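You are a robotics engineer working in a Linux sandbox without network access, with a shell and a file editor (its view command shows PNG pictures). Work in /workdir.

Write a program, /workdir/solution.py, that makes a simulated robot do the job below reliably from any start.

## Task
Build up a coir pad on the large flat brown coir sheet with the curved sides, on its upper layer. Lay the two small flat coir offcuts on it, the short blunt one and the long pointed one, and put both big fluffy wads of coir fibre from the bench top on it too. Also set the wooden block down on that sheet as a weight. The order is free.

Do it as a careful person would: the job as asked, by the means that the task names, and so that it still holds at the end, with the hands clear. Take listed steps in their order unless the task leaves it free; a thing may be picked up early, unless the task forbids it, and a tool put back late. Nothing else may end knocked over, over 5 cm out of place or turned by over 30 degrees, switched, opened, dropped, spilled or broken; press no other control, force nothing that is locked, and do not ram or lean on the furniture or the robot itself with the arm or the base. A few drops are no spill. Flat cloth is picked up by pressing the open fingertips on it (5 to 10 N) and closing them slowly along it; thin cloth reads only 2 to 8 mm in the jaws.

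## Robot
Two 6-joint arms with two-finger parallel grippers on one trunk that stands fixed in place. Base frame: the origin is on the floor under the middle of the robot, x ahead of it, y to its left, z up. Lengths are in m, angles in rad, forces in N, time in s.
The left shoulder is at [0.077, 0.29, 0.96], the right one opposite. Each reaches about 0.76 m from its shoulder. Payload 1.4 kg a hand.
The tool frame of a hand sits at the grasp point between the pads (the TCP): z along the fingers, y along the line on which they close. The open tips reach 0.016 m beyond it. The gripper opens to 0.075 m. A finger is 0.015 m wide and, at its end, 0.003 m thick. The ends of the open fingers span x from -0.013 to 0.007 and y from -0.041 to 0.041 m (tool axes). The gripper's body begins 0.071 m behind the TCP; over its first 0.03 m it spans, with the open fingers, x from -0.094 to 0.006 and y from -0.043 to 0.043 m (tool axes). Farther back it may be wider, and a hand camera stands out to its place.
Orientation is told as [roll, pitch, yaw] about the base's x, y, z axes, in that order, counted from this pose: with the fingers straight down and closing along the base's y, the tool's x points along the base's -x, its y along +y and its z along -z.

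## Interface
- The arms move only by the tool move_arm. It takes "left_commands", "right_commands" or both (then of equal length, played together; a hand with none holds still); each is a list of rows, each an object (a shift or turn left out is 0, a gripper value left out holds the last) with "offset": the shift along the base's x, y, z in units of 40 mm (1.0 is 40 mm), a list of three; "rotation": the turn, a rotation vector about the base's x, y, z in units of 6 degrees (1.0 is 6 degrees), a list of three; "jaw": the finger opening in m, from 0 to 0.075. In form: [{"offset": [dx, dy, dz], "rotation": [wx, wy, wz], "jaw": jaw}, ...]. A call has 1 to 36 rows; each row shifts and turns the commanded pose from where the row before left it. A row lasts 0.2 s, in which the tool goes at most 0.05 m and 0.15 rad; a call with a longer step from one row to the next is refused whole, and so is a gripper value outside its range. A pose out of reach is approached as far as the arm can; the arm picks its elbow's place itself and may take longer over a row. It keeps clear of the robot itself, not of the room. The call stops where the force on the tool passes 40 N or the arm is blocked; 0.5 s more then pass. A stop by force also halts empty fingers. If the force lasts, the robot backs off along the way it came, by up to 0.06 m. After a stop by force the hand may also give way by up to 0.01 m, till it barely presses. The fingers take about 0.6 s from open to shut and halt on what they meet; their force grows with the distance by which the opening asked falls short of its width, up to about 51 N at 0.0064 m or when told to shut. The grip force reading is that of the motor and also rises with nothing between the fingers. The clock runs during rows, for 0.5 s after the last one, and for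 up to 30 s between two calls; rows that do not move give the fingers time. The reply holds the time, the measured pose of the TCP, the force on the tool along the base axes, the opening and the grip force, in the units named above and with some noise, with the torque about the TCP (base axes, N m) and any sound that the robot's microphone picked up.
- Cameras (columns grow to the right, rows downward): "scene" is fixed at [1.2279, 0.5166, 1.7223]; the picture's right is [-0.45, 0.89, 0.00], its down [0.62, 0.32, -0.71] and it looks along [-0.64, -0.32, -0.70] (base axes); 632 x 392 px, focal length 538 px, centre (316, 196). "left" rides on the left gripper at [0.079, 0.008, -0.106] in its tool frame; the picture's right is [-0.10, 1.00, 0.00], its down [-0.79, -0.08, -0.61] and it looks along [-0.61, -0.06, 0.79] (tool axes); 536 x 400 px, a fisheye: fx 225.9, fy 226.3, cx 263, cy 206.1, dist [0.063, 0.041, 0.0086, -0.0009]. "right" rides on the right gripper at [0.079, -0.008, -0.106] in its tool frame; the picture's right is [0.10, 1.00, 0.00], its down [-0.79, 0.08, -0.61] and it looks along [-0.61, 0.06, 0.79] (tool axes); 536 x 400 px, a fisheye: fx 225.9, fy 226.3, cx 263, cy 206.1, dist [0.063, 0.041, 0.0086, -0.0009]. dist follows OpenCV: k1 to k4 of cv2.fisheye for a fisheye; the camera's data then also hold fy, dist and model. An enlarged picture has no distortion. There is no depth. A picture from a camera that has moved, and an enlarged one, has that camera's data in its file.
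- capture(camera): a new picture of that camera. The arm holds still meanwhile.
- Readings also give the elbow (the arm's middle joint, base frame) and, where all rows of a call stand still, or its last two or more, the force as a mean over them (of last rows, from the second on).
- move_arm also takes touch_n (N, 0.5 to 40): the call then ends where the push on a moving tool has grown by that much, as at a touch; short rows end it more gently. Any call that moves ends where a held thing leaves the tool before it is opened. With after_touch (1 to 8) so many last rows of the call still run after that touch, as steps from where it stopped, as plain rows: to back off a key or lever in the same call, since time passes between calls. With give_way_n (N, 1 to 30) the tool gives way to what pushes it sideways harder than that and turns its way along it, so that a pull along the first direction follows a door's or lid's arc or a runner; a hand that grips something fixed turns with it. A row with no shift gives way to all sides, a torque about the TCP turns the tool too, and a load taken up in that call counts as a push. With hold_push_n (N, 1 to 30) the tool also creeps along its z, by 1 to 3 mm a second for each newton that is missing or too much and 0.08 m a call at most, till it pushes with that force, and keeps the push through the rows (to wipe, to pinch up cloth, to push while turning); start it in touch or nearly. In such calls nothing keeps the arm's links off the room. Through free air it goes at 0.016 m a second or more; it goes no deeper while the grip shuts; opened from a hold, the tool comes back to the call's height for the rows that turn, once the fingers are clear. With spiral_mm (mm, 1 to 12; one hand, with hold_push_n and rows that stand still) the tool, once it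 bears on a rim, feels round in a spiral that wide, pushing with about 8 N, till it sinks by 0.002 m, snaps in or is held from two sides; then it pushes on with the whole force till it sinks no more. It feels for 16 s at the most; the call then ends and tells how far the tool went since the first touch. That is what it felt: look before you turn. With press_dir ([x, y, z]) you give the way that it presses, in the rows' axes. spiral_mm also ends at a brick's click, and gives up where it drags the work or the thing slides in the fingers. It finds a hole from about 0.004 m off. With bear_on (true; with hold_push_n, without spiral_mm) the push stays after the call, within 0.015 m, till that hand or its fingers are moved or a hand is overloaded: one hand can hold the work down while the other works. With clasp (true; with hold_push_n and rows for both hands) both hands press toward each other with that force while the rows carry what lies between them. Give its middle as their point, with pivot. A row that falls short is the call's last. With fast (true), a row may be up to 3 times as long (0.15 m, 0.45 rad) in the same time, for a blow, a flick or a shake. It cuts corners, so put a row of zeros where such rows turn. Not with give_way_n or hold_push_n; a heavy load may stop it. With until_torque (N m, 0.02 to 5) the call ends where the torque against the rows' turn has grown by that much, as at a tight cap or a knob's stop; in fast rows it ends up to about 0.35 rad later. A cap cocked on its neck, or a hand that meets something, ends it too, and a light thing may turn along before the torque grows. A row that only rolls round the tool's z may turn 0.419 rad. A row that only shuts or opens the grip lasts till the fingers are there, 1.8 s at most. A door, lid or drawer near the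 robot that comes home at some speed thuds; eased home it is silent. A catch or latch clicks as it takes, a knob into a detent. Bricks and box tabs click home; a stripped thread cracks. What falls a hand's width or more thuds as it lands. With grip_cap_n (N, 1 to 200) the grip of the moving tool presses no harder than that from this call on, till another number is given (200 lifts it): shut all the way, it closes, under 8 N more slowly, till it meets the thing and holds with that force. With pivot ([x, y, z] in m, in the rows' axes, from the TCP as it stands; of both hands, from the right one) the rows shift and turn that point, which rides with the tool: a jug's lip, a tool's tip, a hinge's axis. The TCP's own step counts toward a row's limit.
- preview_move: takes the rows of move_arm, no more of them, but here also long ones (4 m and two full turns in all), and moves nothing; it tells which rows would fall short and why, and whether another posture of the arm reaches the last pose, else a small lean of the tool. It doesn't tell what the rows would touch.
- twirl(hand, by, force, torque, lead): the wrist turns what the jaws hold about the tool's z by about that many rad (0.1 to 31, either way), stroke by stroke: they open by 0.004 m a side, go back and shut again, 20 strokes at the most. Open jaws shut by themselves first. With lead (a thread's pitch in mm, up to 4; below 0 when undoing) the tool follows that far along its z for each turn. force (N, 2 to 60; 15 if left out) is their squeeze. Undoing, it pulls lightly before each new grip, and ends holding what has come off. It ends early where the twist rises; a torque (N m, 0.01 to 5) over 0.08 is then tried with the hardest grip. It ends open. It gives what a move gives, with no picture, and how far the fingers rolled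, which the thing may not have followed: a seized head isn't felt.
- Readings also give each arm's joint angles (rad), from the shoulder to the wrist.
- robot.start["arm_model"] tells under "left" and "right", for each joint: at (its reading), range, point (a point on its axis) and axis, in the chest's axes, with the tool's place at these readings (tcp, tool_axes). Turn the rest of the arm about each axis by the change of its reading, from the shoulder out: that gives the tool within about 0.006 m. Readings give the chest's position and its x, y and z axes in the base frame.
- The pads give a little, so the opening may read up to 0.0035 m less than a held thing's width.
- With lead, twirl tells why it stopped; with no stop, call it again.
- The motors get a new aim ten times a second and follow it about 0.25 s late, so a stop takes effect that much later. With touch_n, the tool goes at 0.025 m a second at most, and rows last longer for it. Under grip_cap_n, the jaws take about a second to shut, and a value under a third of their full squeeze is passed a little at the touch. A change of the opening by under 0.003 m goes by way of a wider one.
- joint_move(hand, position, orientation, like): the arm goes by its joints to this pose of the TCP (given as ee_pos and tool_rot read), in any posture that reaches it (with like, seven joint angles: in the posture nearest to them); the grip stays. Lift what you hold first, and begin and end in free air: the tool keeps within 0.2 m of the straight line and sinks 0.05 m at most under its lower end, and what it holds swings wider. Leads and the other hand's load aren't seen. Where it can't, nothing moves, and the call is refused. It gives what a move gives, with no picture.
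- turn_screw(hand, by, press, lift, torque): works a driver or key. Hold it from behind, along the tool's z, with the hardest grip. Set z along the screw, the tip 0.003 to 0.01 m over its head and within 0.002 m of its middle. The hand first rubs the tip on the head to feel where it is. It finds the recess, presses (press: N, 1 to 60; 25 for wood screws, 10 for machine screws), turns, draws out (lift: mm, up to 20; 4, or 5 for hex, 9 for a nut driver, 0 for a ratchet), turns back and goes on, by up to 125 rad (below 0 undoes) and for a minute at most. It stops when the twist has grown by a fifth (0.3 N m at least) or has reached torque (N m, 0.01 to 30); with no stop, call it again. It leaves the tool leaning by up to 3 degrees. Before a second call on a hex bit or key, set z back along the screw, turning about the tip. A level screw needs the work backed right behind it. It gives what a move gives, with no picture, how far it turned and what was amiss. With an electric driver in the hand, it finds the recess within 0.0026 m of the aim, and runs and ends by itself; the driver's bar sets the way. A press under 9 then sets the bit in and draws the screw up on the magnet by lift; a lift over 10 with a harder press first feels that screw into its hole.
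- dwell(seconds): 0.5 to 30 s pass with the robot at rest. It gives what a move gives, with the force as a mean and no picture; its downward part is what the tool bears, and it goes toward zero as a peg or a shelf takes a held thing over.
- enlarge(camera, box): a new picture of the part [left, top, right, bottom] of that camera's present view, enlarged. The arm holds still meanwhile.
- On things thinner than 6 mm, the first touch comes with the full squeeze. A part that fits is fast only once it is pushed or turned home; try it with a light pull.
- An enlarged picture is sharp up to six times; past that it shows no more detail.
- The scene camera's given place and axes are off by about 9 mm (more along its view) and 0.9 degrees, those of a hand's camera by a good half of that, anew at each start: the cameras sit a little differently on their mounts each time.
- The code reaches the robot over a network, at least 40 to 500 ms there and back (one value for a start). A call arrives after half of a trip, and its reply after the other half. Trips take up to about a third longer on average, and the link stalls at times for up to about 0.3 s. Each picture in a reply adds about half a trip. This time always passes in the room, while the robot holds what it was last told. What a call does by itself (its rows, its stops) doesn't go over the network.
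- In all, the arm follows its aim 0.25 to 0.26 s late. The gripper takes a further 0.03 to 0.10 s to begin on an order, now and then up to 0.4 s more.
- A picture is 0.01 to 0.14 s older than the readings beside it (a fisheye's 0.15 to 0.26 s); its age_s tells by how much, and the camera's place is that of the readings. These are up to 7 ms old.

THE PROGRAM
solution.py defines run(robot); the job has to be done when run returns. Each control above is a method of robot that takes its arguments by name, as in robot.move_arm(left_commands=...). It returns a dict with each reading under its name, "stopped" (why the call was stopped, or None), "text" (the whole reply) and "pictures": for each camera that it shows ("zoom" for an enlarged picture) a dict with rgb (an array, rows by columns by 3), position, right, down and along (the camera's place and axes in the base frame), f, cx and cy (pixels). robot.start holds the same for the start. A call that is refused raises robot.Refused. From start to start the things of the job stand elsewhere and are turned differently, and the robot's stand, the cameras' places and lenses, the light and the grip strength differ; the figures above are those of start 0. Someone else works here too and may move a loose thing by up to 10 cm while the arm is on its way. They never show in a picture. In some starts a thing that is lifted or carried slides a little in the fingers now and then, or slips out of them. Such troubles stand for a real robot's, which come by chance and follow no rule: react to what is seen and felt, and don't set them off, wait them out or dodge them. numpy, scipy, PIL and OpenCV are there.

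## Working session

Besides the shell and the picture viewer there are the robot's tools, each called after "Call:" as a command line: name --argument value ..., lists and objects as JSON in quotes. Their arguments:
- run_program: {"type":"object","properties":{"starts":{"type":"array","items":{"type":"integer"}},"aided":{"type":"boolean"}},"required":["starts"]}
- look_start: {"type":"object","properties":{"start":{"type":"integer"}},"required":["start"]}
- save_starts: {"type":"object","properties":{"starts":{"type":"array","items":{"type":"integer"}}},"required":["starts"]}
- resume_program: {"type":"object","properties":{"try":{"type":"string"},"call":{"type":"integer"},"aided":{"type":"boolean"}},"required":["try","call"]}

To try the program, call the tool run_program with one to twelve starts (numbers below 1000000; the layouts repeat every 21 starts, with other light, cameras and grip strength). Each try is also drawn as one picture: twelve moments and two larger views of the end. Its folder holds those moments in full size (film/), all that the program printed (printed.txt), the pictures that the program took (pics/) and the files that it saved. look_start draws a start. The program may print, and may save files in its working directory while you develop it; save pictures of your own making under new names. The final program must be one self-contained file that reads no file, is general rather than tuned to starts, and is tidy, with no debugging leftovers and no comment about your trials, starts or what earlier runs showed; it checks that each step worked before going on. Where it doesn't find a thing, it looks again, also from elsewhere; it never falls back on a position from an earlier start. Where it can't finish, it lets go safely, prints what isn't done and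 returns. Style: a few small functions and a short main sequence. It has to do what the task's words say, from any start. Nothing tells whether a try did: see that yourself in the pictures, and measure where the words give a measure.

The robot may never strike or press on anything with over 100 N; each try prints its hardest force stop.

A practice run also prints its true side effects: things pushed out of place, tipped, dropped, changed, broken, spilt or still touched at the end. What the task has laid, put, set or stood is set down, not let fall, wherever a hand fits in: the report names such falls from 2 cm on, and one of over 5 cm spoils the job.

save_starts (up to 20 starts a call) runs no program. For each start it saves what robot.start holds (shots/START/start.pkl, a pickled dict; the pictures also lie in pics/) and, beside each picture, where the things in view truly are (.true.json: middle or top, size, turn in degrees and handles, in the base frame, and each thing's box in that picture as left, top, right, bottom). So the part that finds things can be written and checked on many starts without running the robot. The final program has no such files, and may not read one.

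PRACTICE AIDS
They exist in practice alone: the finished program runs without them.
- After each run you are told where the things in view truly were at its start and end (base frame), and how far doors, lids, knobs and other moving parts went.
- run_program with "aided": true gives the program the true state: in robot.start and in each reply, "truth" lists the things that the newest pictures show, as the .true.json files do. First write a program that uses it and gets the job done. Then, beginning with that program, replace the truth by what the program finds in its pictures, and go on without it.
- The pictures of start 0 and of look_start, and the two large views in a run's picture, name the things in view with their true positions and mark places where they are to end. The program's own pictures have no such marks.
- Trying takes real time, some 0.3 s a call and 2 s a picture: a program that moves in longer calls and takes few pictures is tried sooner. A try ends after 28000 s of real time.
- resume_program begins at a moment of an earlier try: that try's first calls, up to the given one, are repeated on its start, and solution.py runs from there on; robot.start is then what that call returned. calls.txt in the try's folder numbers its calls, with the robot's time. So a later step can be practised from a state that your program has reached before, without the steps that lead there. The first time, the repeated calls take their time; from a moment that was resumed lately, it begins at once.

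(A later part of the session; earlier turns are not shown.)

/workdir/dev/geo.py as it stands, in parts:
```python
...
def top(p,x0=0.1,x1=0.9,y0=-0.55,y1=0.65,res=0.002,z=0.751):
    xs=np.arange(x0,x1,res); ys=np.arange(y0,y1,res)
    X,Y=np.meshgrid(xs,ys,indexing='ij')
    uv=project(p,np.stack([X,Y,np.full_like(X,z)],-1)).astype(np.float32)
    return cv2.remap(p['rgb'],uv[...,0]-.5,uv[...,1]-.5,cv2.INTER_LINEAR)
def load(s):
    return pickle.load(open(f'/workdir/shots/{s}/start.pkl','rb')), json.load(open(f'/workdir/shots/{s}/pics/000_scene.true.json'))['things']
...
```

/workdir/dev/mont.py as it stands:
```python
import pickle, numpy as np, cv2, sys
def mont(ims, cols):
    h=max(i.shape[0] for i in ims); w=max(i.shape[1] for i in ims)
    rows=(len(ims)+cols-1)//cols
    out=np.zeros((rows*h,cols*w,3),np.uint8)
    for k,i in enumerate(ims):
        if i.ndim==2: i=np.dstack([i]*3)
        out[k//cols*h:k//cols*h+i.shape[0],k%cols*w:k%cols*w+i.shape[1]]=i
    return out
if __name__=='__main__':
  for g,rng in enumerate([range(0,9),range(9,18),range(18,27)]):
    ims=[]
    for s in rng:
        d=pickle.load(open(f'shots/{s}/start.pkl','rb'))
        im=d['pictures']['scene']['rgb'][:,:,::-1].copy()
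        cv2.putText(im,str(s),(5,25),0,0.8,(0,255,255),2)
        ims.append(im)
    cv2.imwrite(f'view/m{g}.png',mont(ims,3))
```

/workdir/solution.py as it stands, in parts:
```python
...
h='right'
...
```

View /workdir/view/t.png

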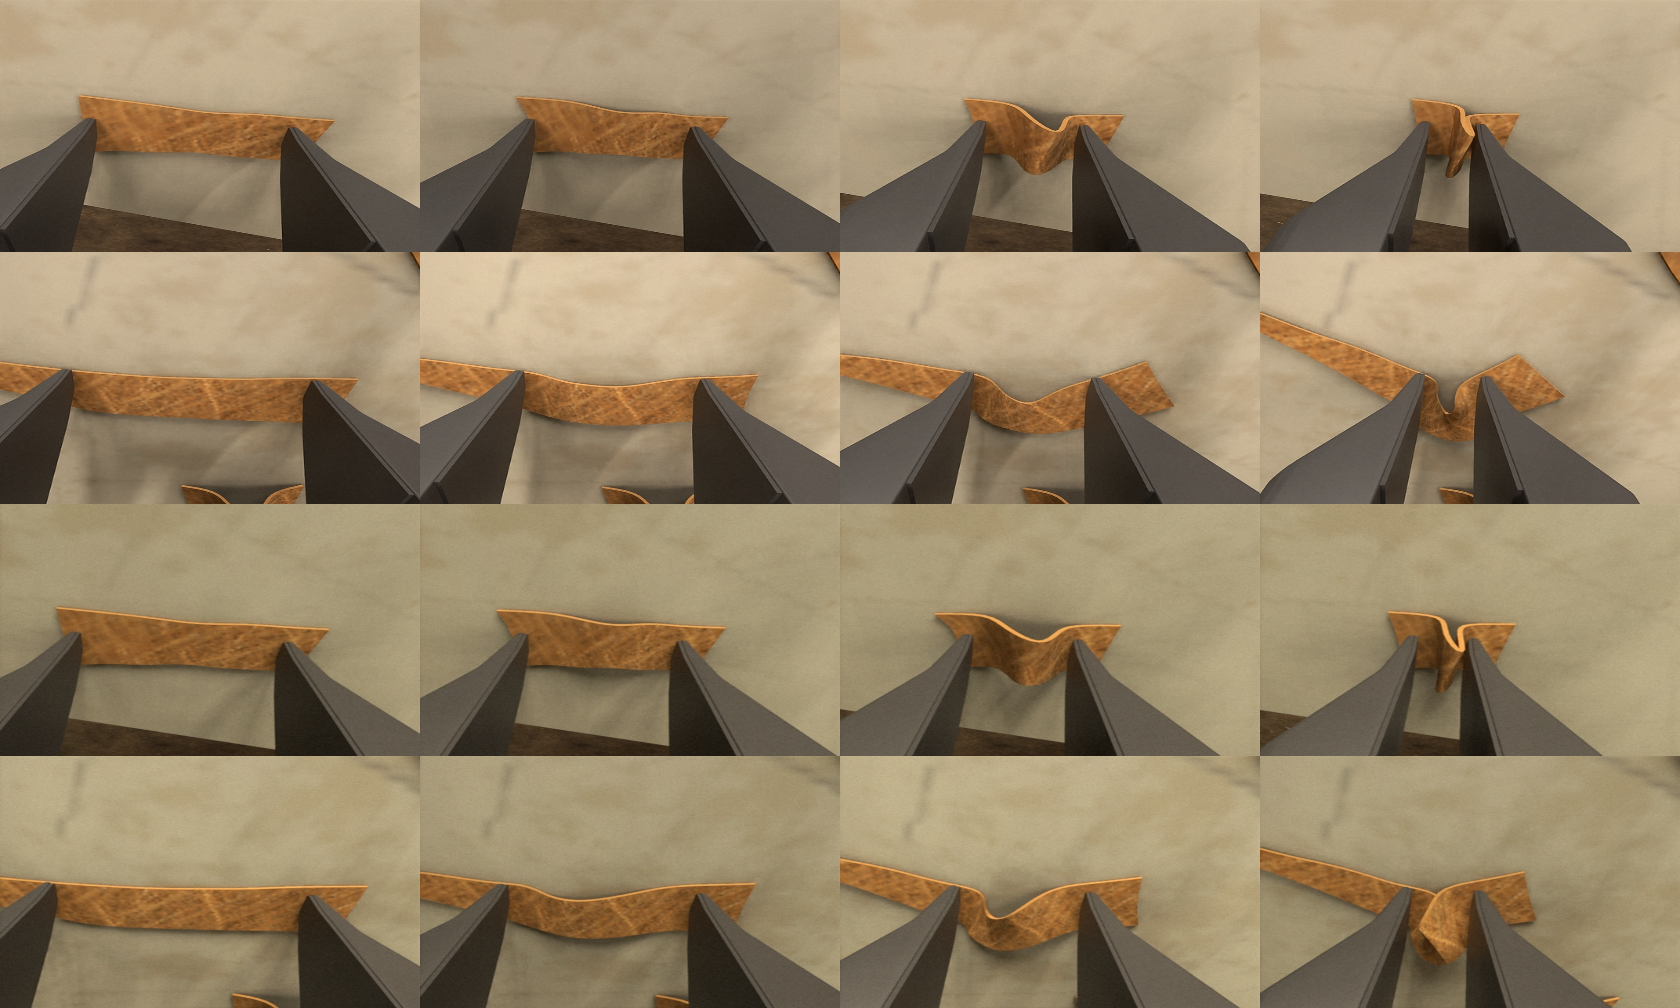

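```bash
cd /workdir/dev; python - <<'EOF'
from geo import *
ims=[]
for s in (1,4,7,9,19,22,26,33):
    d,t=load(s)
    p=d['pictures']['left']
    ims.append(cv2.resize(p['rgb'][:,:,::-1],None,fx=.8,fy=.8)); ims.append(top(p,0.1,0.9,-0.45,0.62,0.0025)[:,:,::-1])
    print(s,d['left_ee_pos'],d['right_ee_pos'],p['f'],p['cx'],p['cy'],p['rgb'].shape)
cv2.imwrite('../view/t.png',mont(ims,4))
EOF
```

```text
1 [0.3135, 0.1062, 0.9566] [0.352, -0.1769, 0.955] 225.9 263.0 206.1 (400, 536, 3)
4 [0.2936, 0.1544, 0.9945] [0.3219, -0.0857, 0.9556] 225.9 263.0 206.1 (400, 536, 3)
7 [0.3494, 0.1823, 0.9552] [0.3135, -0.1101, 0.9552] 225.9 263.0 206.1 (400, 536, 3)
9 [0.2658, 0.0598, 0.9809] [0.3307, -0.2146, 0.9552] 225.9 263.0 206.1 (400, 536, 3)
19 [0.3588, 0.165, 0.9557] [0.3034, -0.1315, 0.9548] 225.9 263.0 206.1 (400, 536, 3)
22 [0.3528, 0.1717, 0.9552] [0.3105, -0.1195, 0.9783] 225.9 263.0 206.1 (400, 536, 3)
26 [0.2961, 0.156, 1.0095] [0.2989, -0.146, 1.0077] 225.9 263.0 206.1 (400, 536, 3)
33 [0.3558, 0.1713, 0.9556] [0.304, -0.1358, 1.0149] 225.9 263.0 206.1 (400, 536, 3)
```

View /workdir/view/t.png

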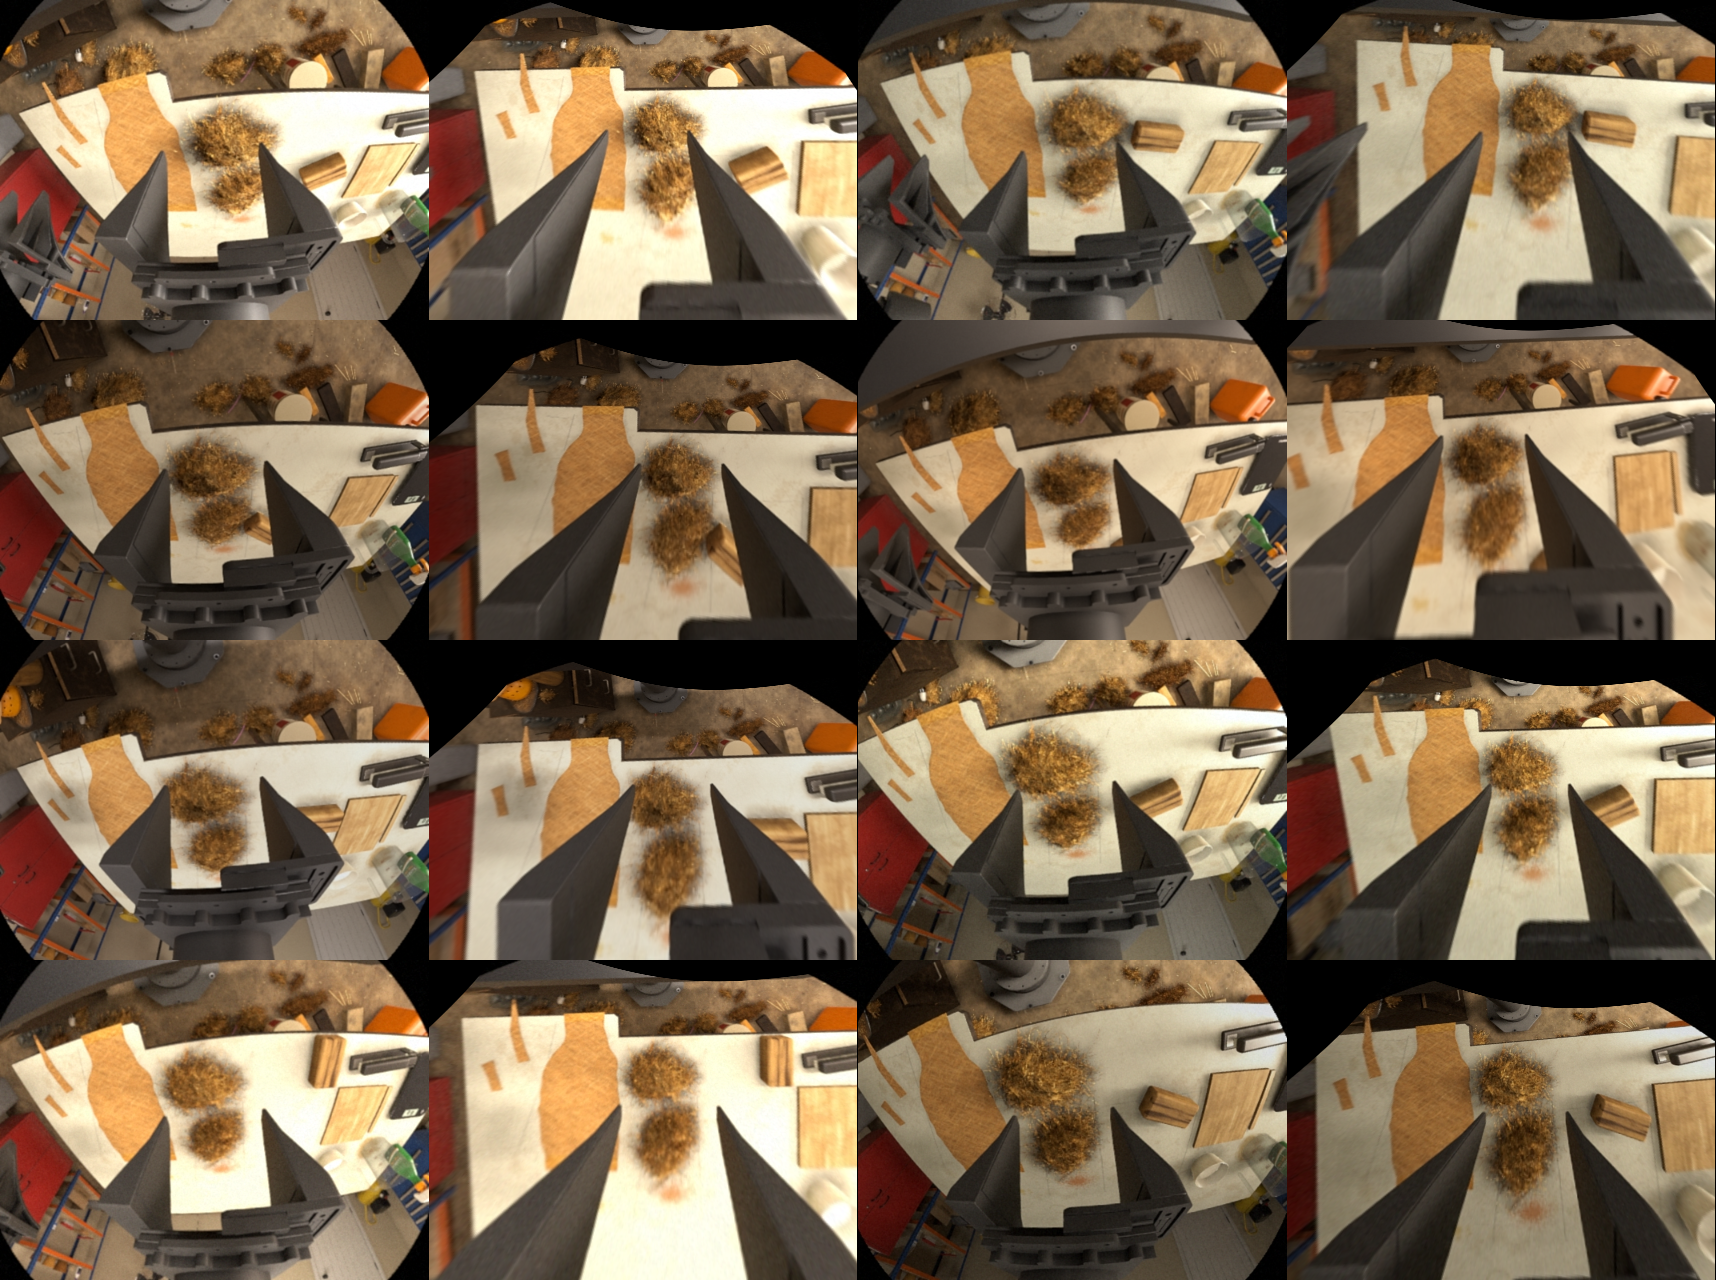

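```bash
mkdir -p /workdir/src; cd /workdir/src; cat > a_arm.py <<'EOF'
"""Build up a coir pad: two offcuts, two wads and a wooden block go on the large sheet."""
import itertools
from collections import namedtuple

import cv2
import numpy as np
from scipy import ndimage, optimize
from scipy.spatial.transform import Rotation as Rot

BENCH = 0.75    # height of the bench top
TIP = 0.016     # reach of the fingertips beyond the TCP
OPEN = 0.075
UP = np.array([0.0, 0.0, 1.0])

Pose = namedtuple("Pose", "xy angle")    # a place on the bench and a heading in degrees


class Failed(Exception):
    """A step did not work."""


# ---------------------------------------------------------------- geometry

def turned(xy, angle):
    c, s = np.cos(np.radians(angle)), np.sin(np.radians(angle))
    return np.asarray(xy, float) @ np.array([[c, s], [-s, c]])


def heading(xy):
    return np.degrees(np.arctan2(xy[1], xy[0]))


def wrap(angle, period=360):
    return (angle + period / 2) % period - period / 2


def world(pose, xy):
    return pose.xy + turned(xy, pose.angle)


def local(pose, xy):
    return turned(xy - pose.xy, -pose.angle)


def above(xy, height):
    return np.array([xy[0], xy[1], BENCH + height])


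def attitude(yaw, pitch=0, roll=0):
    """Turn of a hand from fingers down; pitch swings the fingers ahead, roll to the left."""
    return Rot.from_euler("ZXY", [yaw, roll, -pitch], degrees=True)


def tool_axes(rot):
    return rot.as_matrix() * [-1, 1, -1]


# ---------------------------------------------------------------- arms

class Arm:
    """One arm with its camera. Poses are corrected for the tilt of the wrist."""

    def __init__(self, robot, side):
        self.robot, self.side, self.reading = robot, side, robot.start
        self.sign = 1 if side == "left" else -1
        self.shoulder = np.array([0.06, 0.3 * self.sign, 0.96])
        self.sag = np.zeros(3)      # true tilt less read tilt, about the arm's own axes
        self.mount = np.zeros(3)    # shift of the camera on its mount, in tool axes

    def read(self, name):
        return np.array(self.reading[f"{self.side}_{name}"], float)

    def bearing(self, point):
        return heading(point[:2] - self.shoulder[:2])

    def tilt(self, pos):
        return Rot.from_rotvec(attitude(self.bearing(pos)).apply(self.sag))

    @property
    def pos(self):
        return self.read("ee_pos")

    @property
    def rot(self):
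        return self.tilt(self.pos) * Rot.from_euler("xyz", self.read("tool_rot"))

    @property
    def gap(self):
        return float(self.read("finger_gap"))

    def reaches(self, pos, rot):
        """Whether a pose is within the arm's length and the range of its wrist."""
        x, _, z = tool_axes(self.tilt(pos).inv() * rot).T
        wrist = pos - 0.0442 * x - 0.1664 * z - self.shoulder
        out = np.append(wrist[:2] / np.linalg.norm(wrist[:2]), 0)
        lean = np.arctan2(z @ out, -z[2])
        ahead, rise = wrist @ out - 0.02 - 0.074 * np.sin(lean), wrist[2] + 0.074 * np.cos(lean)
        span = np.hypot(ahead, rise)
        if not 0.12 < span < 0.502:
            return False
        forearm = np.arctan2(rise, ahead) - np.arccos((span**2 - 0.00604) / (0.5046 * span))
        front = out * np.cos(lean) + UP * np.sin(lean)
        spin = np.arctan2(np.cross(front, x) @ z, -front @ x)
        return abs(1.33 - lean + forearm) < 1.48 and abs(spin) < 1.97

    def play(self, rows, **options):
        self.reading = self.robot.move_arm(**{f"{self.side}_commands": rows}, **options)

    def move(self, pos, rot, jaw=None, within=0.004, step=0.03):
        """Go straight to a pose, and make up for what the soft joints leave."""
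        for _ in range(4):
            start, end = (r.as_euler("ZXY") for r in (self.rot, rot))
            shift = pos - self.pos
            count = max(np.linalg.norm(shift) / step, np.abs(end - start).sum() / 0.13)
            count = int(np.ceil(count + 1e-6))
            path = Rot.from_euler("ZXY", np.linspace(start, end, count + 1))
            turns = (path[1:] * path[:-1].inv()).as_rotvec(degrees=True)
            grip = {} if jaw is None else {"jaw": jaw}
            self.play([{"offset": (shift / count / 0.04).tolist(), "rotation": (turn / 6).tolist(),
                        **grip} for turn in turns[:36]])
            if np.linalg.norm(pos - self.pos) < within and (rot * self.rot.inv()).magnitude() < 0.06:
                return
        if np.linalg.norm(pos - self.pos) > within + 0.02:
            raise Failed(f"the {self.side} hand did not get to its place")

    def rise(self, height, **options):
        if self.pos[2] < BENCH + height - 0.01:
            self.move(above(self.pos, height), self.rot, within=0.02, **options)

    def travel(self, pos, rot, **options):
        """Go to a pose by a way that passes over everything on the bench."""
        self.rise(0.11)
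        if pos[2] < BENCH + 0.11:
            self.move(above(pos, 0.11), rot, jaw=options.get("jaw"), within=0.02)
        self.move(pos, rot, **options)

    def park(self):
        self.travel(np.array([0.28, 0.4 * self.sign, 0.97]), attitude(0), within=0.03)

    def press(self, force, rows):
        self.play(rows, hold_push_n=force, press_dir=[0, 0, -1])

    def leaning(self, point, yaw, back=0.0):
        """The most upright reachable pose that points at a place from some way back."""
        axis = np.append(turned([0, -1], self.bearing(point)), 0)
        for lean in range(0, 61, 3):
            rot = Rot.from_rotvec(axis * lean, degrees=True) * attitude(yaw)
            pos = point + rot.apply(UP) * back
            if self.reaches(pos, rot) and (back or self.reaches(above(pos, 0.11), rot)):
                return pos, rot
        raise Failed(f"out of the {self.side} arm's reach")

    def picture(self):
        """A picture from this hand, with the camera's corrected place."""
        self.robot.dwell(seconds=0.5)
        pic = dict(self.robot.capture(camera=self.side)["pictures"][self.side])
        tilt, axes = self.tilt(self.pos), tool_axes(self.rot)
        pic["position"] = self.pos + tilt.apply(pic["position"] - self.pos) + axes @ self.mount
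        for key in ("right", "down", "along"):
            pic[key] = tilt.apply(pic[key])
        pic["hand"] = self.pos, axes, self.gap
        return pic

    def look(self, xy, yaw, back):
        self.travel(*self.leaning(above(xy, 0), yaw, back), jaw=OPEN, within=0.02)
        return self.picture()


def jaw_rows(start, end, count):
    return [{"jaw": float(gap)} for gap in np.clip(np.linspace(start, end, count + 1)[1:], 0, OPEN)]


EOF
cat > dbg.py <<'EOF'


# ---- development only
import pickle, sys, time
np.set_printoptions(precision=4, suppress=True, linewidth=200)
_LOG = open("log.txt", "w"); TRUTH = {}; _N = [0]
def log(*a): print(*a, file=_LOG, flush=True)
def res(*a): print(*a, file=open("res.txt", "a")); log("##", *a)
def mm(v): return ",".join("%d" % round(x * 1000) for x in np.ravel(v))
def note(r):
    t = r.get("truth")
    if t: TRUTH["now"] = t["things"] if isinstance(t, dict) else t
def thing(n): return [o for o in TRUTH.get("now", []) if n in o["name"]]
_play = Arm.play
def _play2(self, rows, **k):
    _play(self, rows, **k); r = self.reading; note(r); h = self.side
    who = "<".join(sys._getframe(i).f_code.co_name for i in (1, 2, 3))
    log(h[0], who, len(rows), "t", r["time_s"], mm(self.pos), np.round(self.rot.as_euler("ZXY", degrees=True), 1), "F", r[h + "_wrist_force"], "M", r[h + "_moment"], "g", r[h + "_finger_gap"], r[h + "_grasp_force"], (r["stopped"] or "")[:90], "REACH" if "out of reach" in r["text"] else "")
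Arm.play = _play2
_picture = Arm.picture
def _picture2(self):
    p = _picture(self); _N[0] += 1
    who = "<".join(sys._getframe(i).f_code.co_name for i in (1, 2, 3))
    q = dict(p); q["rgb"] = cv2.imencode(".png", p["rgb"])[1]; q["truth"] = TRUTH.get("now"); q["who"] = who; q["side"] = self.side
    pickle.dump(q, open("p%03d.pkl" % _N[0], "wb")); log("picture", _N[0], who)
    return p
Arm.picture = _picture2
EOF
cd ..; cat src/a_arm.py src/dbg.py > solution.py; cat >> solution.py <<'EOF'
def run(robot):
    note(robot.start)
    L,R=Arm(robot,'left'),Arm(robot,'right')
    P=np.array(thing('ply')[0]['centre'][:2])
    L.park()
    R.look(P+[-0.05,0],90,0.16); R.look(P+[0.07,0],90,0.16); R.look(P+[0,0],90,0.24); R.look(P+[-0.08,-0.17],90,0.24)
    R.park()
    L.look(P+[-0.05,0],-90,0.16); L.look(P+[0.07,0],-90,0.16); L.look(P,-90,0.24); L.look(P+[0.05,0.2],-90,0.26); L.look(P+[0.08,0.38],-90,0.26)
    L.look(P+[-0.03,0.2],0,0.15);L.look(P+[0.136,0.21],-22,0.18)
    b=thing('block')
    if b:
        b=b[0]; L.look(np.array(b['centre'][:2]),wrap(b['yaw'],180),0.14)
EOF
```

```text
(no output)
```

Call:
run_program --starts '[1,4,7,9,19,22,26,33]' --aided true

```text
start 1: the program ran to its end; ended at 45 s after 38 calls; force stops 0; side effects: none; picture: runs/018_start1/film.png
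truly, at the start (base frame, m): narrow coir offcut middle [0.43, -0.3, 0.751], its own corners [[0.388, -0.296, 0.751], [0.4, -0.327, 0.751], [0.468, -0.303, 0.751], [0.464, -0.276, 0.751]], 100% lying open; pale coir ply middle [0.465, -0.079, 0.752], its own corners [[0.296, -0.015, 0.752], [0.299, -0.114, 0.752], [0.632, -0.176, 0.752], [0.637, 0.007, 0.752]], 100% lying open; pointed coir offcut middle [0.317, -0.232, 0.751], its own corners [[0.239, -0.234, 0.751], [0.239, -0.24, 0.751], [0.397, -0.233, 0.751], [0.392, -0.204, 0.751]], 100% lying open; coir wad middle [0.433, 0.113, 0.77]; coir wad middle [0.601, 0.132, 0.763]; wooden pressing block middle [0.53, 0.337, 0.77], turned 116.0 degrees; long coir sheet middle [0.475, -0.079, 0.751], its own corners [[0.276, -0.014, 0.751], [0.278, -0.114, 0.751], [0.672, -0.176, 0.751], [0.679, 0.004, 0.751]], 100% lying open
truly, at the end (base frame, m): narrow coir offcut middle [0.43, -0.3, 0.751], its own corners [[0.388, -0.296, 0.751], [0.4, -0.327, 0.751], [0.468, -0.303, 0.751], [0.464, -0.276, 0.751]], 100% lying open; pale coir ply middle [0.465, -0.079, 0.752], its own corners [[0.296, -0.015, 0.752], [0.299, -0.114, 0.752], [0.632, -0.176, 0.752], [0.637, 0.007, 0.752]], 100% lying open; pointed coir offcut middle [0.317, -0.232, 0.751], its own corners [[0.239, -0.234, 0.751], [0.239, -0.24, 0.751], [0.397, -0.233, 0.751], [0.392, -0.204, 0.751]], 100% lying open; coir wad middle [0.433, 0.113, 0.77]; coir wad middle [0.601, 0.132, 0.763]; wooden pressing block middle [0.53, 0.337, 0.77], turned 116.0 degrees; plywood glue board middle [0.57, 0.535, 0.754], turned -90.0 degrees; stapler arm middle [0.395, 0.548, 0.788], turned to -0.0 degrees (shut 0.0, open 5.0); black stapler middle [0.395, 0.55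, 0.77], turned -82.0 degrees; latex dish middle [0.75, 0.515, 0.775], turned -90.0 degrees; wooden stirring stick middle [0.56, 0.635, 0.753], turned 2.0 degrees; measuring jug middle [0.735, 0.69, 0.822], turned -30.0 degrees; long coir sheet middle [0.475, -0.079, 0.751], its own corners [[0.276, -0.014, 0.751], [0.278, -0.114, 0.751], [0.672, -0.176, 0.751], [0.679, 0.004, 0.751]], 100% lying open; kitchen scale middle [0.48, 0.76, 0.759], turned 90.0 degrees
truly, parts that move: stapler arm turns from 0 (shut) to 5 (open) degrees: -0 at the start, -0 to -0 on the way, -0 at the end

start 4: the program ran to its end; ended at 48 s after 38 calls; force stops 0; side effects: none; picture: runs/018_start4/film.png
truly, at the start (base frame, m): narrow coir offcut middle [0.38, -0.25, 0.751], its own corners [[0.338, -0.246, 0.751], [0.35, -0.277, 0.751], [0.418, -0.253, 0.751], [0.414, -0.226, 0.751]], 100% lying open; pale coir ply middle [0.415, -0.029, 0.752], its own corners [[0.246, 0.035, 0.752], [0.249, -0.064, 0.752], [0.582, -0.126, 0.752], [0.587, 0.057, 0.752]], 100% lying open; pointed coir offcut middle [0.267, -0.182, 0.751], its own corners [[0.189, -0.184, 0.751], [0.189, -0.19, 0.751], [0.347, -0.183, 0.751], [0.342, -0.154, 0.751]], 100% lying open; coir wad middle [0.383, 0.163, 0.77]; coir wad middle [0.551, 0.182, 0.763]; wooden pressing block middle [0.405, 0.329, 0.77], turned -95.0 degrees; long coir sheet middle [0.425, -0.029, 0.751], its own corners [[0.226, 0.036, 0.751], [0.228, -0.064, 0.751], [0.622, -0.126, 0.751], [0.629, 0.054, 0.751]], 100% lying open
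truly, at the end (base frame, m): narrow coir offcut middle [0.38, -0.25, 0.751], its own corners [[0.338, -0.246, 0.751], [0.35, -0.277, 0.751], [0.418, -0.253, 0.751], [0.414, -0.226, 0.751]], 100% lying open; pale coir ply middle [0.415, -0.029, 0.752], its own corners [[0.246, 0.035, 0.752], [0.249, -0.064, 0.752], [0.582, -0.126, 0.752], [0.587, 0.057, 0.752]], 100% lying open; pointed coir offcut middle [0.267, -0.182, 0.751], its own corners [[0.189, -0.184, 0.751], [0.189, -0.19, 0.751], [0.347, -0.183, 0.751], [0.342, -0.154, 0.751]], 100% lying open; coir wad middle [0.383, 0.163, 0.77]; coir wad middle [0.551, 0.182, 0.763]; wooden pressing block middle [0.405, 0.329, 0.77], turned -95.0 degrees; stapler arm middle [0.345, 0.598, 0.788], turned to -0.0 degrees (shut 0.0, open 5.0); plywood glue board middle [0.52, 0.585, 0.754], turned -90.0 degrees; black stapler middle [0.345, 0.6, 0.77], turned -82.0 degrees; wooden stirring stick middle [0.51, 0.685, 0.753], turned 2.0 degrees; latex dish middle [0.7, 0.565, 0.775], turned -90.0 degrees; long coir sheet middle [0.425, -0.029, 0.751], its own corners [[0.226, 0.036, 0.751], [0.228, -0.064, 0.751], [0.622, -0.126, 0.751], [0.629, 0.054, 0.751]], 100% lying open
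truly, parts that move: stapler arm turns from 0 (shut) to 5 (open) degrees: -0 at the start, -0 to -0 on the way, -0 at the end

start 7: the program ran to its end; ended at 51 s after 41 calls; force stops 0; side effects: none; picture: runs/018_start7/film.png
truly, at the start (base frame, m): narrow coir offcut middle [0.48, -0.25, 0.751], its own corners [[0.438, -0.246, 0.751], [0.45, -0.277, 0.751], [0.518, -0.253, 0.751], [0.514, -0.226, 0.751]], 100% lying open; pale coir ply middle [0.515, -0.029, 0.752], its own corners [[0.346, 0.035, 0.752], [0.349, -0.064, 0.752], [0.682, -0.126, 0.752], [0.687, 0.057, 0.752]], 100% lying open; pointed coir offcut middle [0.367, -0.182, 0.751], its own corners [[0.289, -0.184, 0.751], [0.289, -0.19, 0.751], [0.447, -0.183, 0.751], [0.442, -0.154, 0.751]], 100% lying open; coir wad middle [0.483, 0.163, 0.77]; coir wad middle [0.651, 0.182, 0.763]; wooden pressing block middle [0.669, 0.301, 0.77], turned 47.0 degrees; long coir sheet middle [0.525, -0.029, 0.751], its own corners [[0.326, 0.036, 0.751], [0.328, -0.064, 0.751], [0.722, -0.126, 0.751], [0.729, 0.054, 0.751]], 100% lying open
truly, at the end (base frame, m): narrow coir offcut middle [0.48, -0.25, 0.751], its own corners [[0.438, -0.246, 0.751], [0.45, -0.277, 0.751], [0.518, -0.253, 0.751], [0.514, -0.226, 0.751]], 100% lying open; pale coir ply middle [0.515, -0.029, 0.752], its own corners [[0.346, 0.035, 0.752], [0.349, -0.064, 0.752], [0.682, -0.126, 0.752], [0.687, 0.057, 0.752]], 100% lying open; pointed coir offcut middle [0.367, -0.182, 0.751], its own corners [[0.289, -0.184, 0.751], [0.289, -0.19, 0.751], [0.447, -0.183, 0.751], [0.442, -0.154, 0.751]], 100% lying open; coir wad middle [0.483, 0.163, 0.77]; coir wad middle [0.651, 0.182, 0.763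]; wooden pressing block middle [0.669, 0.301, 0.77], turned 47.0 degrees; plywood glue board middle [0.62, 0.585, 0.754], turned -90.0 degrees; latex dish middle [0.8, 0.565, 0.775], turned -90.0 degrees; stapler arm middle [0.445, 0.598, 0.788], turned to -0.0 degrees (shut 0.0, open 5.0); long coir sheet middle [0.525, -0.029, 0.751], its own corners [[0.326, 0.036, 0.751], [0.328, -0.064, 0.751], [0.722, -0.126, 0.751], [0.729, 0.054, 0.751]], 100% lying open; black stapler middle [0.445, 0.6, 0.77], turned -82.0 degrees; wooden stirring stick middle [0.61, 0.685, 0.753], turned 2.0 degrees
truly, parts that move: stapler arm turns from 0 (shut) to 5 (open) degrees: -0 at the start, -0 to -0 on the way, -0 at the end

start 9: the program ran to its end; ended at 55 s after 38 calls; force stops 0; side effects: none; picture: runs/018_start9/film.png
truly, at the start (base frame, m): narrow coir offcut middle [0.43, -0.35, 0.751], its own corners [[0.388, -0.346, 0.751], [0.4, -0.377, 0.751], [0.468, -0.353, 0.751], [0.464, -0.326, 0.751]], 100% lying open; pale coir ply middle [0.465, -0.129, 0.752], its own corners [[0.296, -0.065, 0.752], [0.299, -0.164, 0.752], [0.632, -0.226, 0.752], [0.637, -0.043, 0.752]], 100% lying open; pointed coir offcut middle [0.317, -0.282, 0.751], its own corners [[0.239, -0.284, 0.751], [0.239, -0.29, 0.751], [0.397, -0.283, 0.751], [0.392, -0.254, 0.751]], 100% lying open; coir wad middle [0.433, 0.063, 0.77]; coir wad middle [0.601, 0.082, 0.763]; wooden pressing block middle [0.737, 0.218, 0.77], turned -137.0 degrees; long coir sheet middle [0.475, -0.129, 0.751], its own corners [[0.276, -0.064, 0.751], [0.278, -0.164, 0.751], [0.672, -0.226, 0.751], [0.679, -0.046, 0.751]], 100% lying open
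truly, at the end (base frame, m): narrow coir offcut middle [0.43, -0.35, 0.751], its own corners [[0.388, -0.346, 0.751], [0.4, -0.377, 0.751], [0.468, -0.353, 0.751], [0.464, -0.326, 0.751]], 100% lying open; pale coir ply middle [0.465, -0.129, 0.752], its own corners [[0.296, -0.065, 0.752], [0.299, -0.164, 0.752], [0.632, -0.226, 0.752], [0.637, -0.043, 0.752]], 100% lying open; pointed coir offcut middle [0.317, -0.282, 0.751], its own corners [[0.239, -0.284, 0.751], [0.239, -0.29, 0.751], [0.397, -0.283, 0.751], [0.392, -0.254, 0.751]], 100% lying open; coir wad middle [0.433, 0.063, 0.77]; coir wad middle [0.601, 0.082, 0.763]; wooden pressing block middle [0.737, 0.218, 0.77], turned -137.0 degrees; latex dish middle [0.75, 0.465, 0.775], turned -90.0 degrees; plywood glue board middle [0.57, 0.485, 0.754], turned -90.0 degrees; stapler arm middle [0.395, 0.498, 0.788], turned to -0.0 degrees (shut 0.0, open 5.0); wooden stirring stick middle [0.56, 0.585, 0.753], turned 2.0 degrees; black stapler middle [0.395, 0.5, 0.77], turned -82.0 degrees; long coir sheet middle [0.475, -0.129, 0.751], its own corners [[0.276, -0.064, 0.751], [0.278, -0.164, 0.751], [0.672, -0.226, 0.751], [0.679, -0.046, 0.751]], 100% lying open; measuring jug middle [0.735, 0.64, 0.822], turned -30.0 degrees
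truly, parts that move: stapler arm turns from 0 (shut) to 5 (open) degrees: -0 at the start, -0 to -0 on the way, -0 at the end

start 19: the program ran to its end; ended at 53 s after 41 calls; force stops 0; side effects: none; picture: runs/018_start19/film.png
truly, at the start (base frame, m): narrow coir offcut middle [0.48, -0.3, 0.751], its own corners [[0.438, -0.296, 0.751], [0.45, -0.327, 0.751], [0.518, -0.303, 0.751], [0.514, -0.276, 0.751]], 100% lying open; pale coir ply middle [0.515, -0.079, 0.752], its own corners [[0.346, -0.015, 0.752], [0.349, -0.114, 0.752], [0.682, -0.176, 0.752], [0.687, 0.007, 0.752]], 100% lying open; pointed coir offcut middle [0.367, -0.232, 0.751], its own corners [[0.289, -0.234, 0.751], [0.289, -0.24, 0.751], [0.447, -0.233, 0.751], [0.442, -0.204, 0.751]], 100% lying open; coir wad middle [0.483, 0.113, 0.77]; coir wad middle [0.651, 0.132, 0.763]; wooden pressing block middle [0.558, 0.373, 0.77], turned 89.0 degrees; long coir sheet middle [0.525, -0.079, 0.751], its own corners [[0.326, -0.014, 0.751], [0.328, -0.114, 0.751], [0.722, -0.176, 0.751], [0.729, 0.004, 0.751]], 100% lying open; stapler arm middle [0.445, 0.548, 0.788], turned to -0.0 degrees (shut 0.0, open 5.0); black stapler middle [0.445, 0.55, 0.77], turned -82.0 degrees
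truly, at the end (base frame, m): narrow coir offcut middle [0.48, -0.3, 0.751], its own corners [[0.438, -0.296, 0.751], [0.45, -0.327, 0.751], [0.518, -0.303, 0.751], [0.514, -0.276, 0.751]], 100% lying open; pale coir ply middle [0.515, -0.079, 0.752], its own corners [[0.346, -0.015, 0.752], [0.349, -0.114, 0.752], [0.682, -0.176, 0.752], [0.687, 0.007, 0.752]], 100% lying open; pointed coir offcut middle [0.367, -0.232, 0.751], its own corners [[0.289, -0.234, 0.751], [0.289, -0.24, 0.751], [0.447, -0.233, 0.751], [0.442, -0.204, 0.751]], 100% lying open; coir wad middle [0.483, 0.113, 0.77]; coir wad middle [0.651, 0.132, 0.763]; wooden pressing block middle [0.558, 0.373, 0.77], turned 89.0 degrees; stapler arm middle [0.445, 0.548, 0.788], turned to -0.0 degrees (shut 0.0, open 5.0); plywood glue board middle [0.62, 0.535, 0.754], turned -90.0 degrees; black stapler middle [0.445, 0.55, 0.77], turned -82.0 degrees; wooden stirring stick middle [0.61, 0.635, 0.753], turned 2.0 degrees; latex dish middle [0.8, 0.515, 0.775], turned -90.0 degrees; measuring jug middle [0.785, 0.69, 0.822], turned -30.0 degrees; kitchen scale middle [0.53, 0.76, 0.759], turned 90.0 degrees
truly, parts that move: stapler arm turns from 0 (shut) to 5 (open) degrees: -0 at the start, -0 to -0 on the way, -0 at the end

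start 22: the program ran to its end; ended at 55 s after 38 calls; force stops 0; side effects: none; picture: runs/018_start22/film.png
truly, at the start (base frame, m): narrow coir offcut middle [0.43, -0.3, 0.751], its own corners [[0.388, -0.296, 0.751], [0.4, -0.327, 0.751], [0.468, -0.303, 0.751], [0.464, -0.276, 0.751]], 100% lying open; pale coir ply middle [0.465, -0.079, 0.752], its own corners [[0.296, -0.015, 0.752], [0.299, -0.114, 0.752], [0.632, -0.176, 0.752], [0.637, 0.007, 0.752]], 100% lying open; pointed coir offcut middle [0.317, -0.232, 0.751], its own corners [[0.239, -0.234, 0.751], [0.239, -0.24, 0.751], [0.397, -0.233, 0.751], [0.392, -0.204, 0.751]], 100% lying open; coir wad middle [0.433, 0.113, 0.77]; coir wad middle [0.601, 0.132, 0.763]; wooden pressing block middle [0.53, 0.337, 0.77], turned 116.0 degrees; long coir sheet middle [0.475, -0.079, 0.751], its own corners [[0.276, -0.014, 0.751], [0.278, -0.114, 0.751], [0.672, -0.176, 0.751], [0.679, 0.004, 0.751]], 100% lying open; stapler arm middle [0.395, 0.548, 0.788], turned to -0.0 degrees (shut 0.0, open 5.0); black stapler middle [0.395, 0.55, 0.77], turned -82.0 degrees
truly, at the end (base frame, m): narrow coir offcut middle [0.43, -0.3, 0.751], its own corners [[0.388, -0.296, 0.751], [0.4, -0.327, 0.751], [0.468, -0.303, 0.751], [0.464, -0.276, 0.751]], 100% lying open; pale coir ply middle [0.465, -0.079, 0.752], its own corners [[0.296, -0.015, 0.752], [0.299, -0.114, 0.752], [0.632, -0.176, 0.752], [0.637, 0.007, 0.752]], 100% lying open; pointed coir offcut middle [0.317, -0.232, 0.751], its own corners [[0.239, -0.234, 0.751], [0.239, -0.24, 0.751], [0.397, -0.233, 0.751], [0.392, -0.204, 0.751]], 100% lying open; coir wad middle [0.433, 0.113, 0.77]; coir wad middle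 [0.601, 0.132, 0.763]; wooden pressing block middle [0.53, 0.337, 0.77], turned 116.0 degrees; plywood glue board middle [0.57, 0.535, 0.754], turned -90.0 degrees; stapler arm middle [0.395, 0.548, 0.788], turned to -0.0 degrees (shut 0.0, open 5.0); black stapler middle [0.395, 0.55, 0.77], turned -82.0 degrees; latex dish middle [0.75, 0.515, 0.775], turned -90.0 degrees; wooden stirring stick middle [0.56, 0.635, 0.753], turned 2.0 degrees; measuring jug middle [0.735, 0.69, 0.822], turned -30.0 degrees; long coir sheet middle [0.475, -0.079, 0.751], its own corners [[0.276, -0.014, 0.751], [0.278, -0.114, 0.751], [0.672, -0.176, 0.751], [0.679, 0.004, 0.751]], 100% lying open; kitchen scale middle [0.48, 0.76, 0.759], turned 90.0 degrees
truly, parts that move: stapler arm turns from 0 (shut) to 5 (open) degrees: -0 at the start, -0 to -0 on the way, -0 at the end

start 26: the program ran to its end; ended at 45 s after 38 calls; force stops 0; side effects: none; picture: runs/018_start26/film.png
truly, at the start (base frame, m): narrow coir offcut middle [0.38, -0.3, 0.751], its own corners [[0.338, -0.296, 0.751], [0.35, -0.327, 0.751], [0.418, -0.303, 0.751], [0.414, -0.276, 0.751]], 100% lying open; pale coir ply middle [0.415, -0.079, 0.752], its own corners [[0.246, -0.015, 0.752], [0.249, -0.114, 0.752], [0.582, -0.176, 0.752], [0.587, 0.007, 0.752]], 100% lying open; pointed coir offcut middle [0.267, -0.232, 0.751], its own corners [[0.189, -0.234, 0.751], [0.189, -0.24, 0.751], [0.347, -0.233, 0.751], [0.342, -0.204, 0.751]], 100% lying open; coir wad middle [0.383, 0.113, 0.77]; coir wad middle [0.551, 0.132, 0.763]; wooden pressing block middle [0.346, 0.391, 0.77], turned 0.0 degrees; long coir sheet middle [0.425, -0.079, 0.751], its own corners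 [[0.226, -0.014, 0.751], [0.228, -0.114, 0.751], [0.622, -0.176, 0.751], [0.629, 0.004, 0.751]], 100% lying open
truly, at the end (base frame, m): narrow coir offcut middle [0.38, -0.3, 0.751], its own corners [[0.338, -0.296, 0.751], [0.35, -0.327, 0.751], [0.418, -0.303, 0.751], [0.414, -0.276, 0.751]], 100% lying open; pale coir ply middle [0.415, -0.079, 0.752], its own corners [[0.246, -0.015, 0.752], [0.249, -0.114, 0.752], [0.582, -0.176, 0.752], [0.587, 0.007, 0.752]], 100% lying open; pointed coir offcut middle [0.267, -0.232, 0.751], its own corners [[0.189, -0.234, 0.751], [0.189, -0.24, 0.751], [0.347, -0.233, 0.751], [0.342, -0.204, 0.751]], 100% lying open; coir wad middle [0.383, 0.113, 0.77]; coir wad middle [0.551, 0.132, 0.763]; wooden pressing block middle [0.346, 0.391, 0.77], turned 0.0 degrees; stapler arm middle [0.345, 0.548, 0.788], turned to -0.0 degrees (shut 0.0, open 5.0); black stapler middle [0.345, 0.55, 0.77], turned -82.0 degrees; plywood glue board middle [0.52, 0.535, 0.754], turned -90.0 degrees; wooden stirring stick middle [0.51, 0.635, 0.753], turned 2.0 degrees; latex dish middle [0.7, 0.515, 0.775], turned -90.0 degrees; kitchen scale middle [0.43, 0.76, 0.759], turned 90.0 degrees; long coir sheet middle [0.425, -0.079, 0.751], its own corners [[0.226, -0.014, 0.751], [0.228, -0.114, 0.751], [0.622, -0.176, 0.751], [0.629, 0.004, 0.751]], 100% lying open
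truly, parts that move: stapler arm turns from 0 (shut) to 5 (open) degrees: -0 at the start, -0 to -0 on the way, -0 at the end

start 33: the program ran to its end; ended at 54 s after 38 calls; force stops 0; side effects: none; picture: runs/018_start33/film.png
truly, at the start (base frame, m): narrow coir offcut middle [0.38, -0.3, 0.751], its own corners [[0.338, -0.296, 0.751], [0.35, -0.327, 0.751], [0.418, -0.303, 0.751], [0.414, -0.276, 0.751]], 100% lying open; pale coir ply middle [0.415, -0.079, 0.752], its own corners [[0.246, -0.015, 0.752], [0.249, -0.114, 0.752], [0.582, -0.176, 0.752], [0.587, 0.007, 0.752]], 100% lying open; pointed coir offcut middle [0.267, -0.232, 0.751], its own corners [[0.189, -0.234, 0.751], [0.189, -0.24, 0.751], [0.347, -0.233, 0.751], [0.342, -0.204, 0.751]], 100% lying open; coir wad middle [0.383, 0.113, 0.77]; coir wad middle [0.551, 0.132, 0.763]; wooden pressing block middle [0.477, 0.357, 0.77], turned -114.0 degrees; long coir sheet middle [0.425, -0.079, 0.751], its own corners [[0.226, -0.014, 0.751], [0.228, -0.114, 0.751], [0.622, -0.176, 0.751], [0.629, 0.004, 0.751]], 100% lying open; stapler arm middle [0.345, 0.548, 0.788], turned to -0.0 degrees (shut 0.0, open 5.0); black stapler middle [0.345, 0.55, 0.77], turned -82.0 degrees; plywood glue board middle [0.52, 0.535, 0.754], turned -90.0 degrees
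truly, at the end (base frame, m): narrow coir offcut middle [0.38, -0.3, 0.751], its own corners [[0.338, -0.296, 0.751], [0.35, -0.327, 0.751], [0.418, -0.303, 0.751], [0.414, -0.276, 0.751]], 100% lying open; pale coir ply middle [0.415, -0.079, 0.752], its own corners [[0.246, -0.015, 0.752], [0.249, -0.114, 0.752], [0.582, -0.176, 0.752], [0.587, 0.007, 0.752]], 100% lying open; pointed coir offcut middle [0.267, -0.232, 0.751], its own corners [[0.189, -0.234, 0.751], [0.189, -0.24, 0.751], [0.347, -0.233, 0.751], [0.342, -0.204, 0.751]], 100% lying open; coir wad middle [0.383, 0.113, 0.77]; coir wad middle [0.551, 0.132, 0.763]; wooden pressing block middle [0.477, 0.357, 0.77], turned -114.0 degrees; plywood glue board middle [0.52, 0.535, 0.754], turned -90.0 degrees; stapler arm middle [0.345, 0.548, 0.788], turned to -0.0 degrees (shut 0.0, open 5.0); black stapler middle [0.345, 0.55, 0.77], turned -82.0 degrees; latex dish middle [0.7, 0.515, 0.775], turned -90.0 degrees; wooden stirring stick middle [0.51, 0.635, 0.753], turned 2.0 degrees; measuring jug middle [0.685, 0.69, 0.822], turned -30.0 degrees; kitchen scale middle [0.43, 0.76, 0.759], turned 90.0 degrees; long coir sheet middle [0.425, -0.079, 0.751], its own corners [[0.226, -0.014, 0.751], [0.228, -0.114, 0.751], [0.622, -0.176, 0.751], [0.629, 0.004, 0.751]], 100% lying open
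truly, parts that move: stapler arm turns from 0 (shut) to 5 (open) degrees: -0 at the start, -0 to -0 on the way, -0 at the end
```

```bash
cd /workdir/src; cat > b_cam.py <<'EOF'
# ---------------------------------------------------------------- cameras

def camera_axes(pic):
    return np.array([pic["right"], pic["down"], pic["along"]], float)


def project(pic, points):
    """Pixels (column, row) at which a camera sees points of the base frame."""
    x, y, z = np.moveaxis((points - np.array(pic["position"])) @ camera_axes(pic).T, -1, 0)
    if pic.get("model") == "fisheye":
        radius = np.hypot(x, y) + 1e-9
        angle = np.arctan2(radius, z)
        scale = angle * np.polyval([*pic["dist"][::-1], 1], angle**2) / radius
    else:
        scale = 1 / np.maximum(z, 1e-6)
    return np.stack([pic["cx"] + pic["f"] * scale * x,
                     pic["cy"] + pic.get("fy", pic["f"]) * scale * y], -1) - 0.5


def finger_points(pic, side, points):
    """Points of one finger, given in tool axes from its pad, in the base frame."""
    pos, axes, gap = pic["hand"]
    return pos + (np.add(points, [0, gap / 2, 0]) * [1, side, 1]) @ axes.T


def clear_pixels(pic):
    """Mask of the pixels that show the room rather than the hand or the rim of the lens."""
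    clear = np.ones(pic["rgb"].shape[:2], np.uint8)
    if "hand" in pic:
        rows, cols = np.indices(clear.shape)
        clear[np.hypot(cols - pic["cx"], rows - pic["cy"]) > 1.2 * pic["f"]] = 0
        for side in (-1, 1):
            outline = project(pic, finger_points(pic, side, FINGER)).astype(np.int32)
            cv2.fillConvexPoly(clear, cv2.convexHull(outline), 0)
            clear[outline[-1, 1]:] = 0
    return clear


class View:
    """A picture redrawn from straight above, for a level plane at some height over the bench."""

    def __init__(self, pic, centre, half, cell=0.002, height=0.0):
        self.pic, self.cell, self.height = pic, cell, height
        self.origin = np.asarray(centre[:2]) - half
        size = int(2 * half / cell) + 1
        self.xy = self.origin + cell * np.moveaxis(np.indices((size, size)), 0, -1)
        pixels = project(pic, np.dstack([self.xy, np.full((size, size), BENCH + height)]))
        pixels = np.clip(pixels, -9, 9999).astype(np.float32)
        clear = clear_pixels(pic)
        self.seen = cv2.remap(clear, pixels, None, cv2.INTER_NEAREST) > 0
        colours = pic["rgb"][clear > 0]
        pale = colours.min(1)
        white = np.median(colours[pale >= np.percentile(pale, 88)], 0)
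        self.rgb = cv2.remap((pic["rgb"] / white).astype(np.float32), pixels, None,
                             cv2.INTER_LINEAR, borderMode=cv2.BORDER_REPLICATE)
        self.red, self.green, self.blue = np.moveaxis(self.rgb, -1, 0)
        self.warmth = (self.red - self.blue) / (self.red + self.blue + 0.05)

    def cells(self, xy):
        return ((xy - self.origin) / self.cell)[..., ::-1]

    def inside(self, outline):
        mask = np.zeros(self.seen.shape, np.uint8)
        return cv2.fillPoly(mask, [np.round(self.cells(outline)).astype(np.int32)], 1) > 0

    def smooth(self, values, length):
        """Local mean over what is in sight."""
        blur = lambda a: cv2.GaussianBlur(a.astype(np.float32), (0, 0), length / self.cell)
        return blur(values * self.seen) / (blur(self.seen) + 1e-3)


FINGER = np.array([[0.006, -0.002, 0.018], [0.006, 0.006, 0.018], [0.008, 0.052, -0.045],
                   [-0.015, 0.055, -0.07], [-0.05, -0.003, -0.06], [-0.03, -0.003, -0.05]])
EOF
cat > ../dev/off.py <<'EOF'
import glob,pickle,cv2,numpy as np,sys
from mont import mont
for _f in sorted(glob.glob('/workdir/src/[a-z]_*.py')): exec(compile(open(_f).read(),_f,'exec'))
np.set_printoptions(precision=3,suppress=True,linewidth=200)
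def lp(f):
    p=pickle.load(open(f,'rb')); p['rgb']=cv2.imdecode(p['rgb'],1); p['file']=f; return p
def pics(d): return [lp(f) for f in sorted(glob.glob(d+'/p[0-9]*.pkl'))]
def runs(n): return sorted(glob.glob('/workdir/runs/%s_*'%n),key=lambda d:int(d.split('start')[-1]))
def th(p,n): return [o for o in p['truth'] if n in o['name']]
def tc(p,n,i=0): return np.array(th(p,n)[i]['centre'][:2])
def mm(v): return ",".join("%d" % round(x * 1000) for x in np.ravel(v))
def img(v):
    im=np.clip(v.rgb[:,:,::-1]*220,0,255).astype(np.uint8); im[~v.seen]=im[~v.seen]//2+np.uint8([80,0,0]); return np.ascontiguousarray(im)
def gray(a,lo,hi): return cv2.applyColorMap(np.clip((a-lo)/(hi-lo)*255,0,255).astype(np.uint8),cv2.COLORMAP_JET)
def draw(im,v,xy,col=(0,255,0)): cv2.polylines(im,[np.round(v.cells(np.array(xy)[:,:2])).astype(np.int32)],True,col)
def lab(im,t): cv2.putText(im,str(t),(3,14),0,0.5,(0,255,255),1); return im
def show(ims,c): cv2.imwrite('/workdir/view/t.png',mont(ims,c))
EOF
cd ../dev; grep -c REACH ../runs/018*/log.txt | tr '\n' ' '; python - <<'EOF'
from off import *
ims=[]
for d in [runs('018')[i] for i in (2,4)]:
    for p in pics(d):
        im=p['rgb'][:,:,::-1].copy(); c,_=cv2.findContours(clear_pixels(p),cv2.RETR_LIST,cv2.CHAIN_APPROX_NONE); cv2.drawContours(im,c,-1,(0,255,0),1)
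        ims.append(cv2.resize(im,None,fx=.55,fy=.55,interpolation=cv2.INTER_AREA))
show(ims,6)
EOF
```

```text
../runs/018_start1/log.txt:0 ../runs/018_start19/log.txt:2 ../runs/018_start22/log.txt:0 ../runs/018_start26/log.txt:0 ../runs/018_start33/log.txt:0 ../runs/018_start4/log.txt:0 ../runs/018_start7/log.txt:3 ../runs/018_start9/log.txt:0 
```

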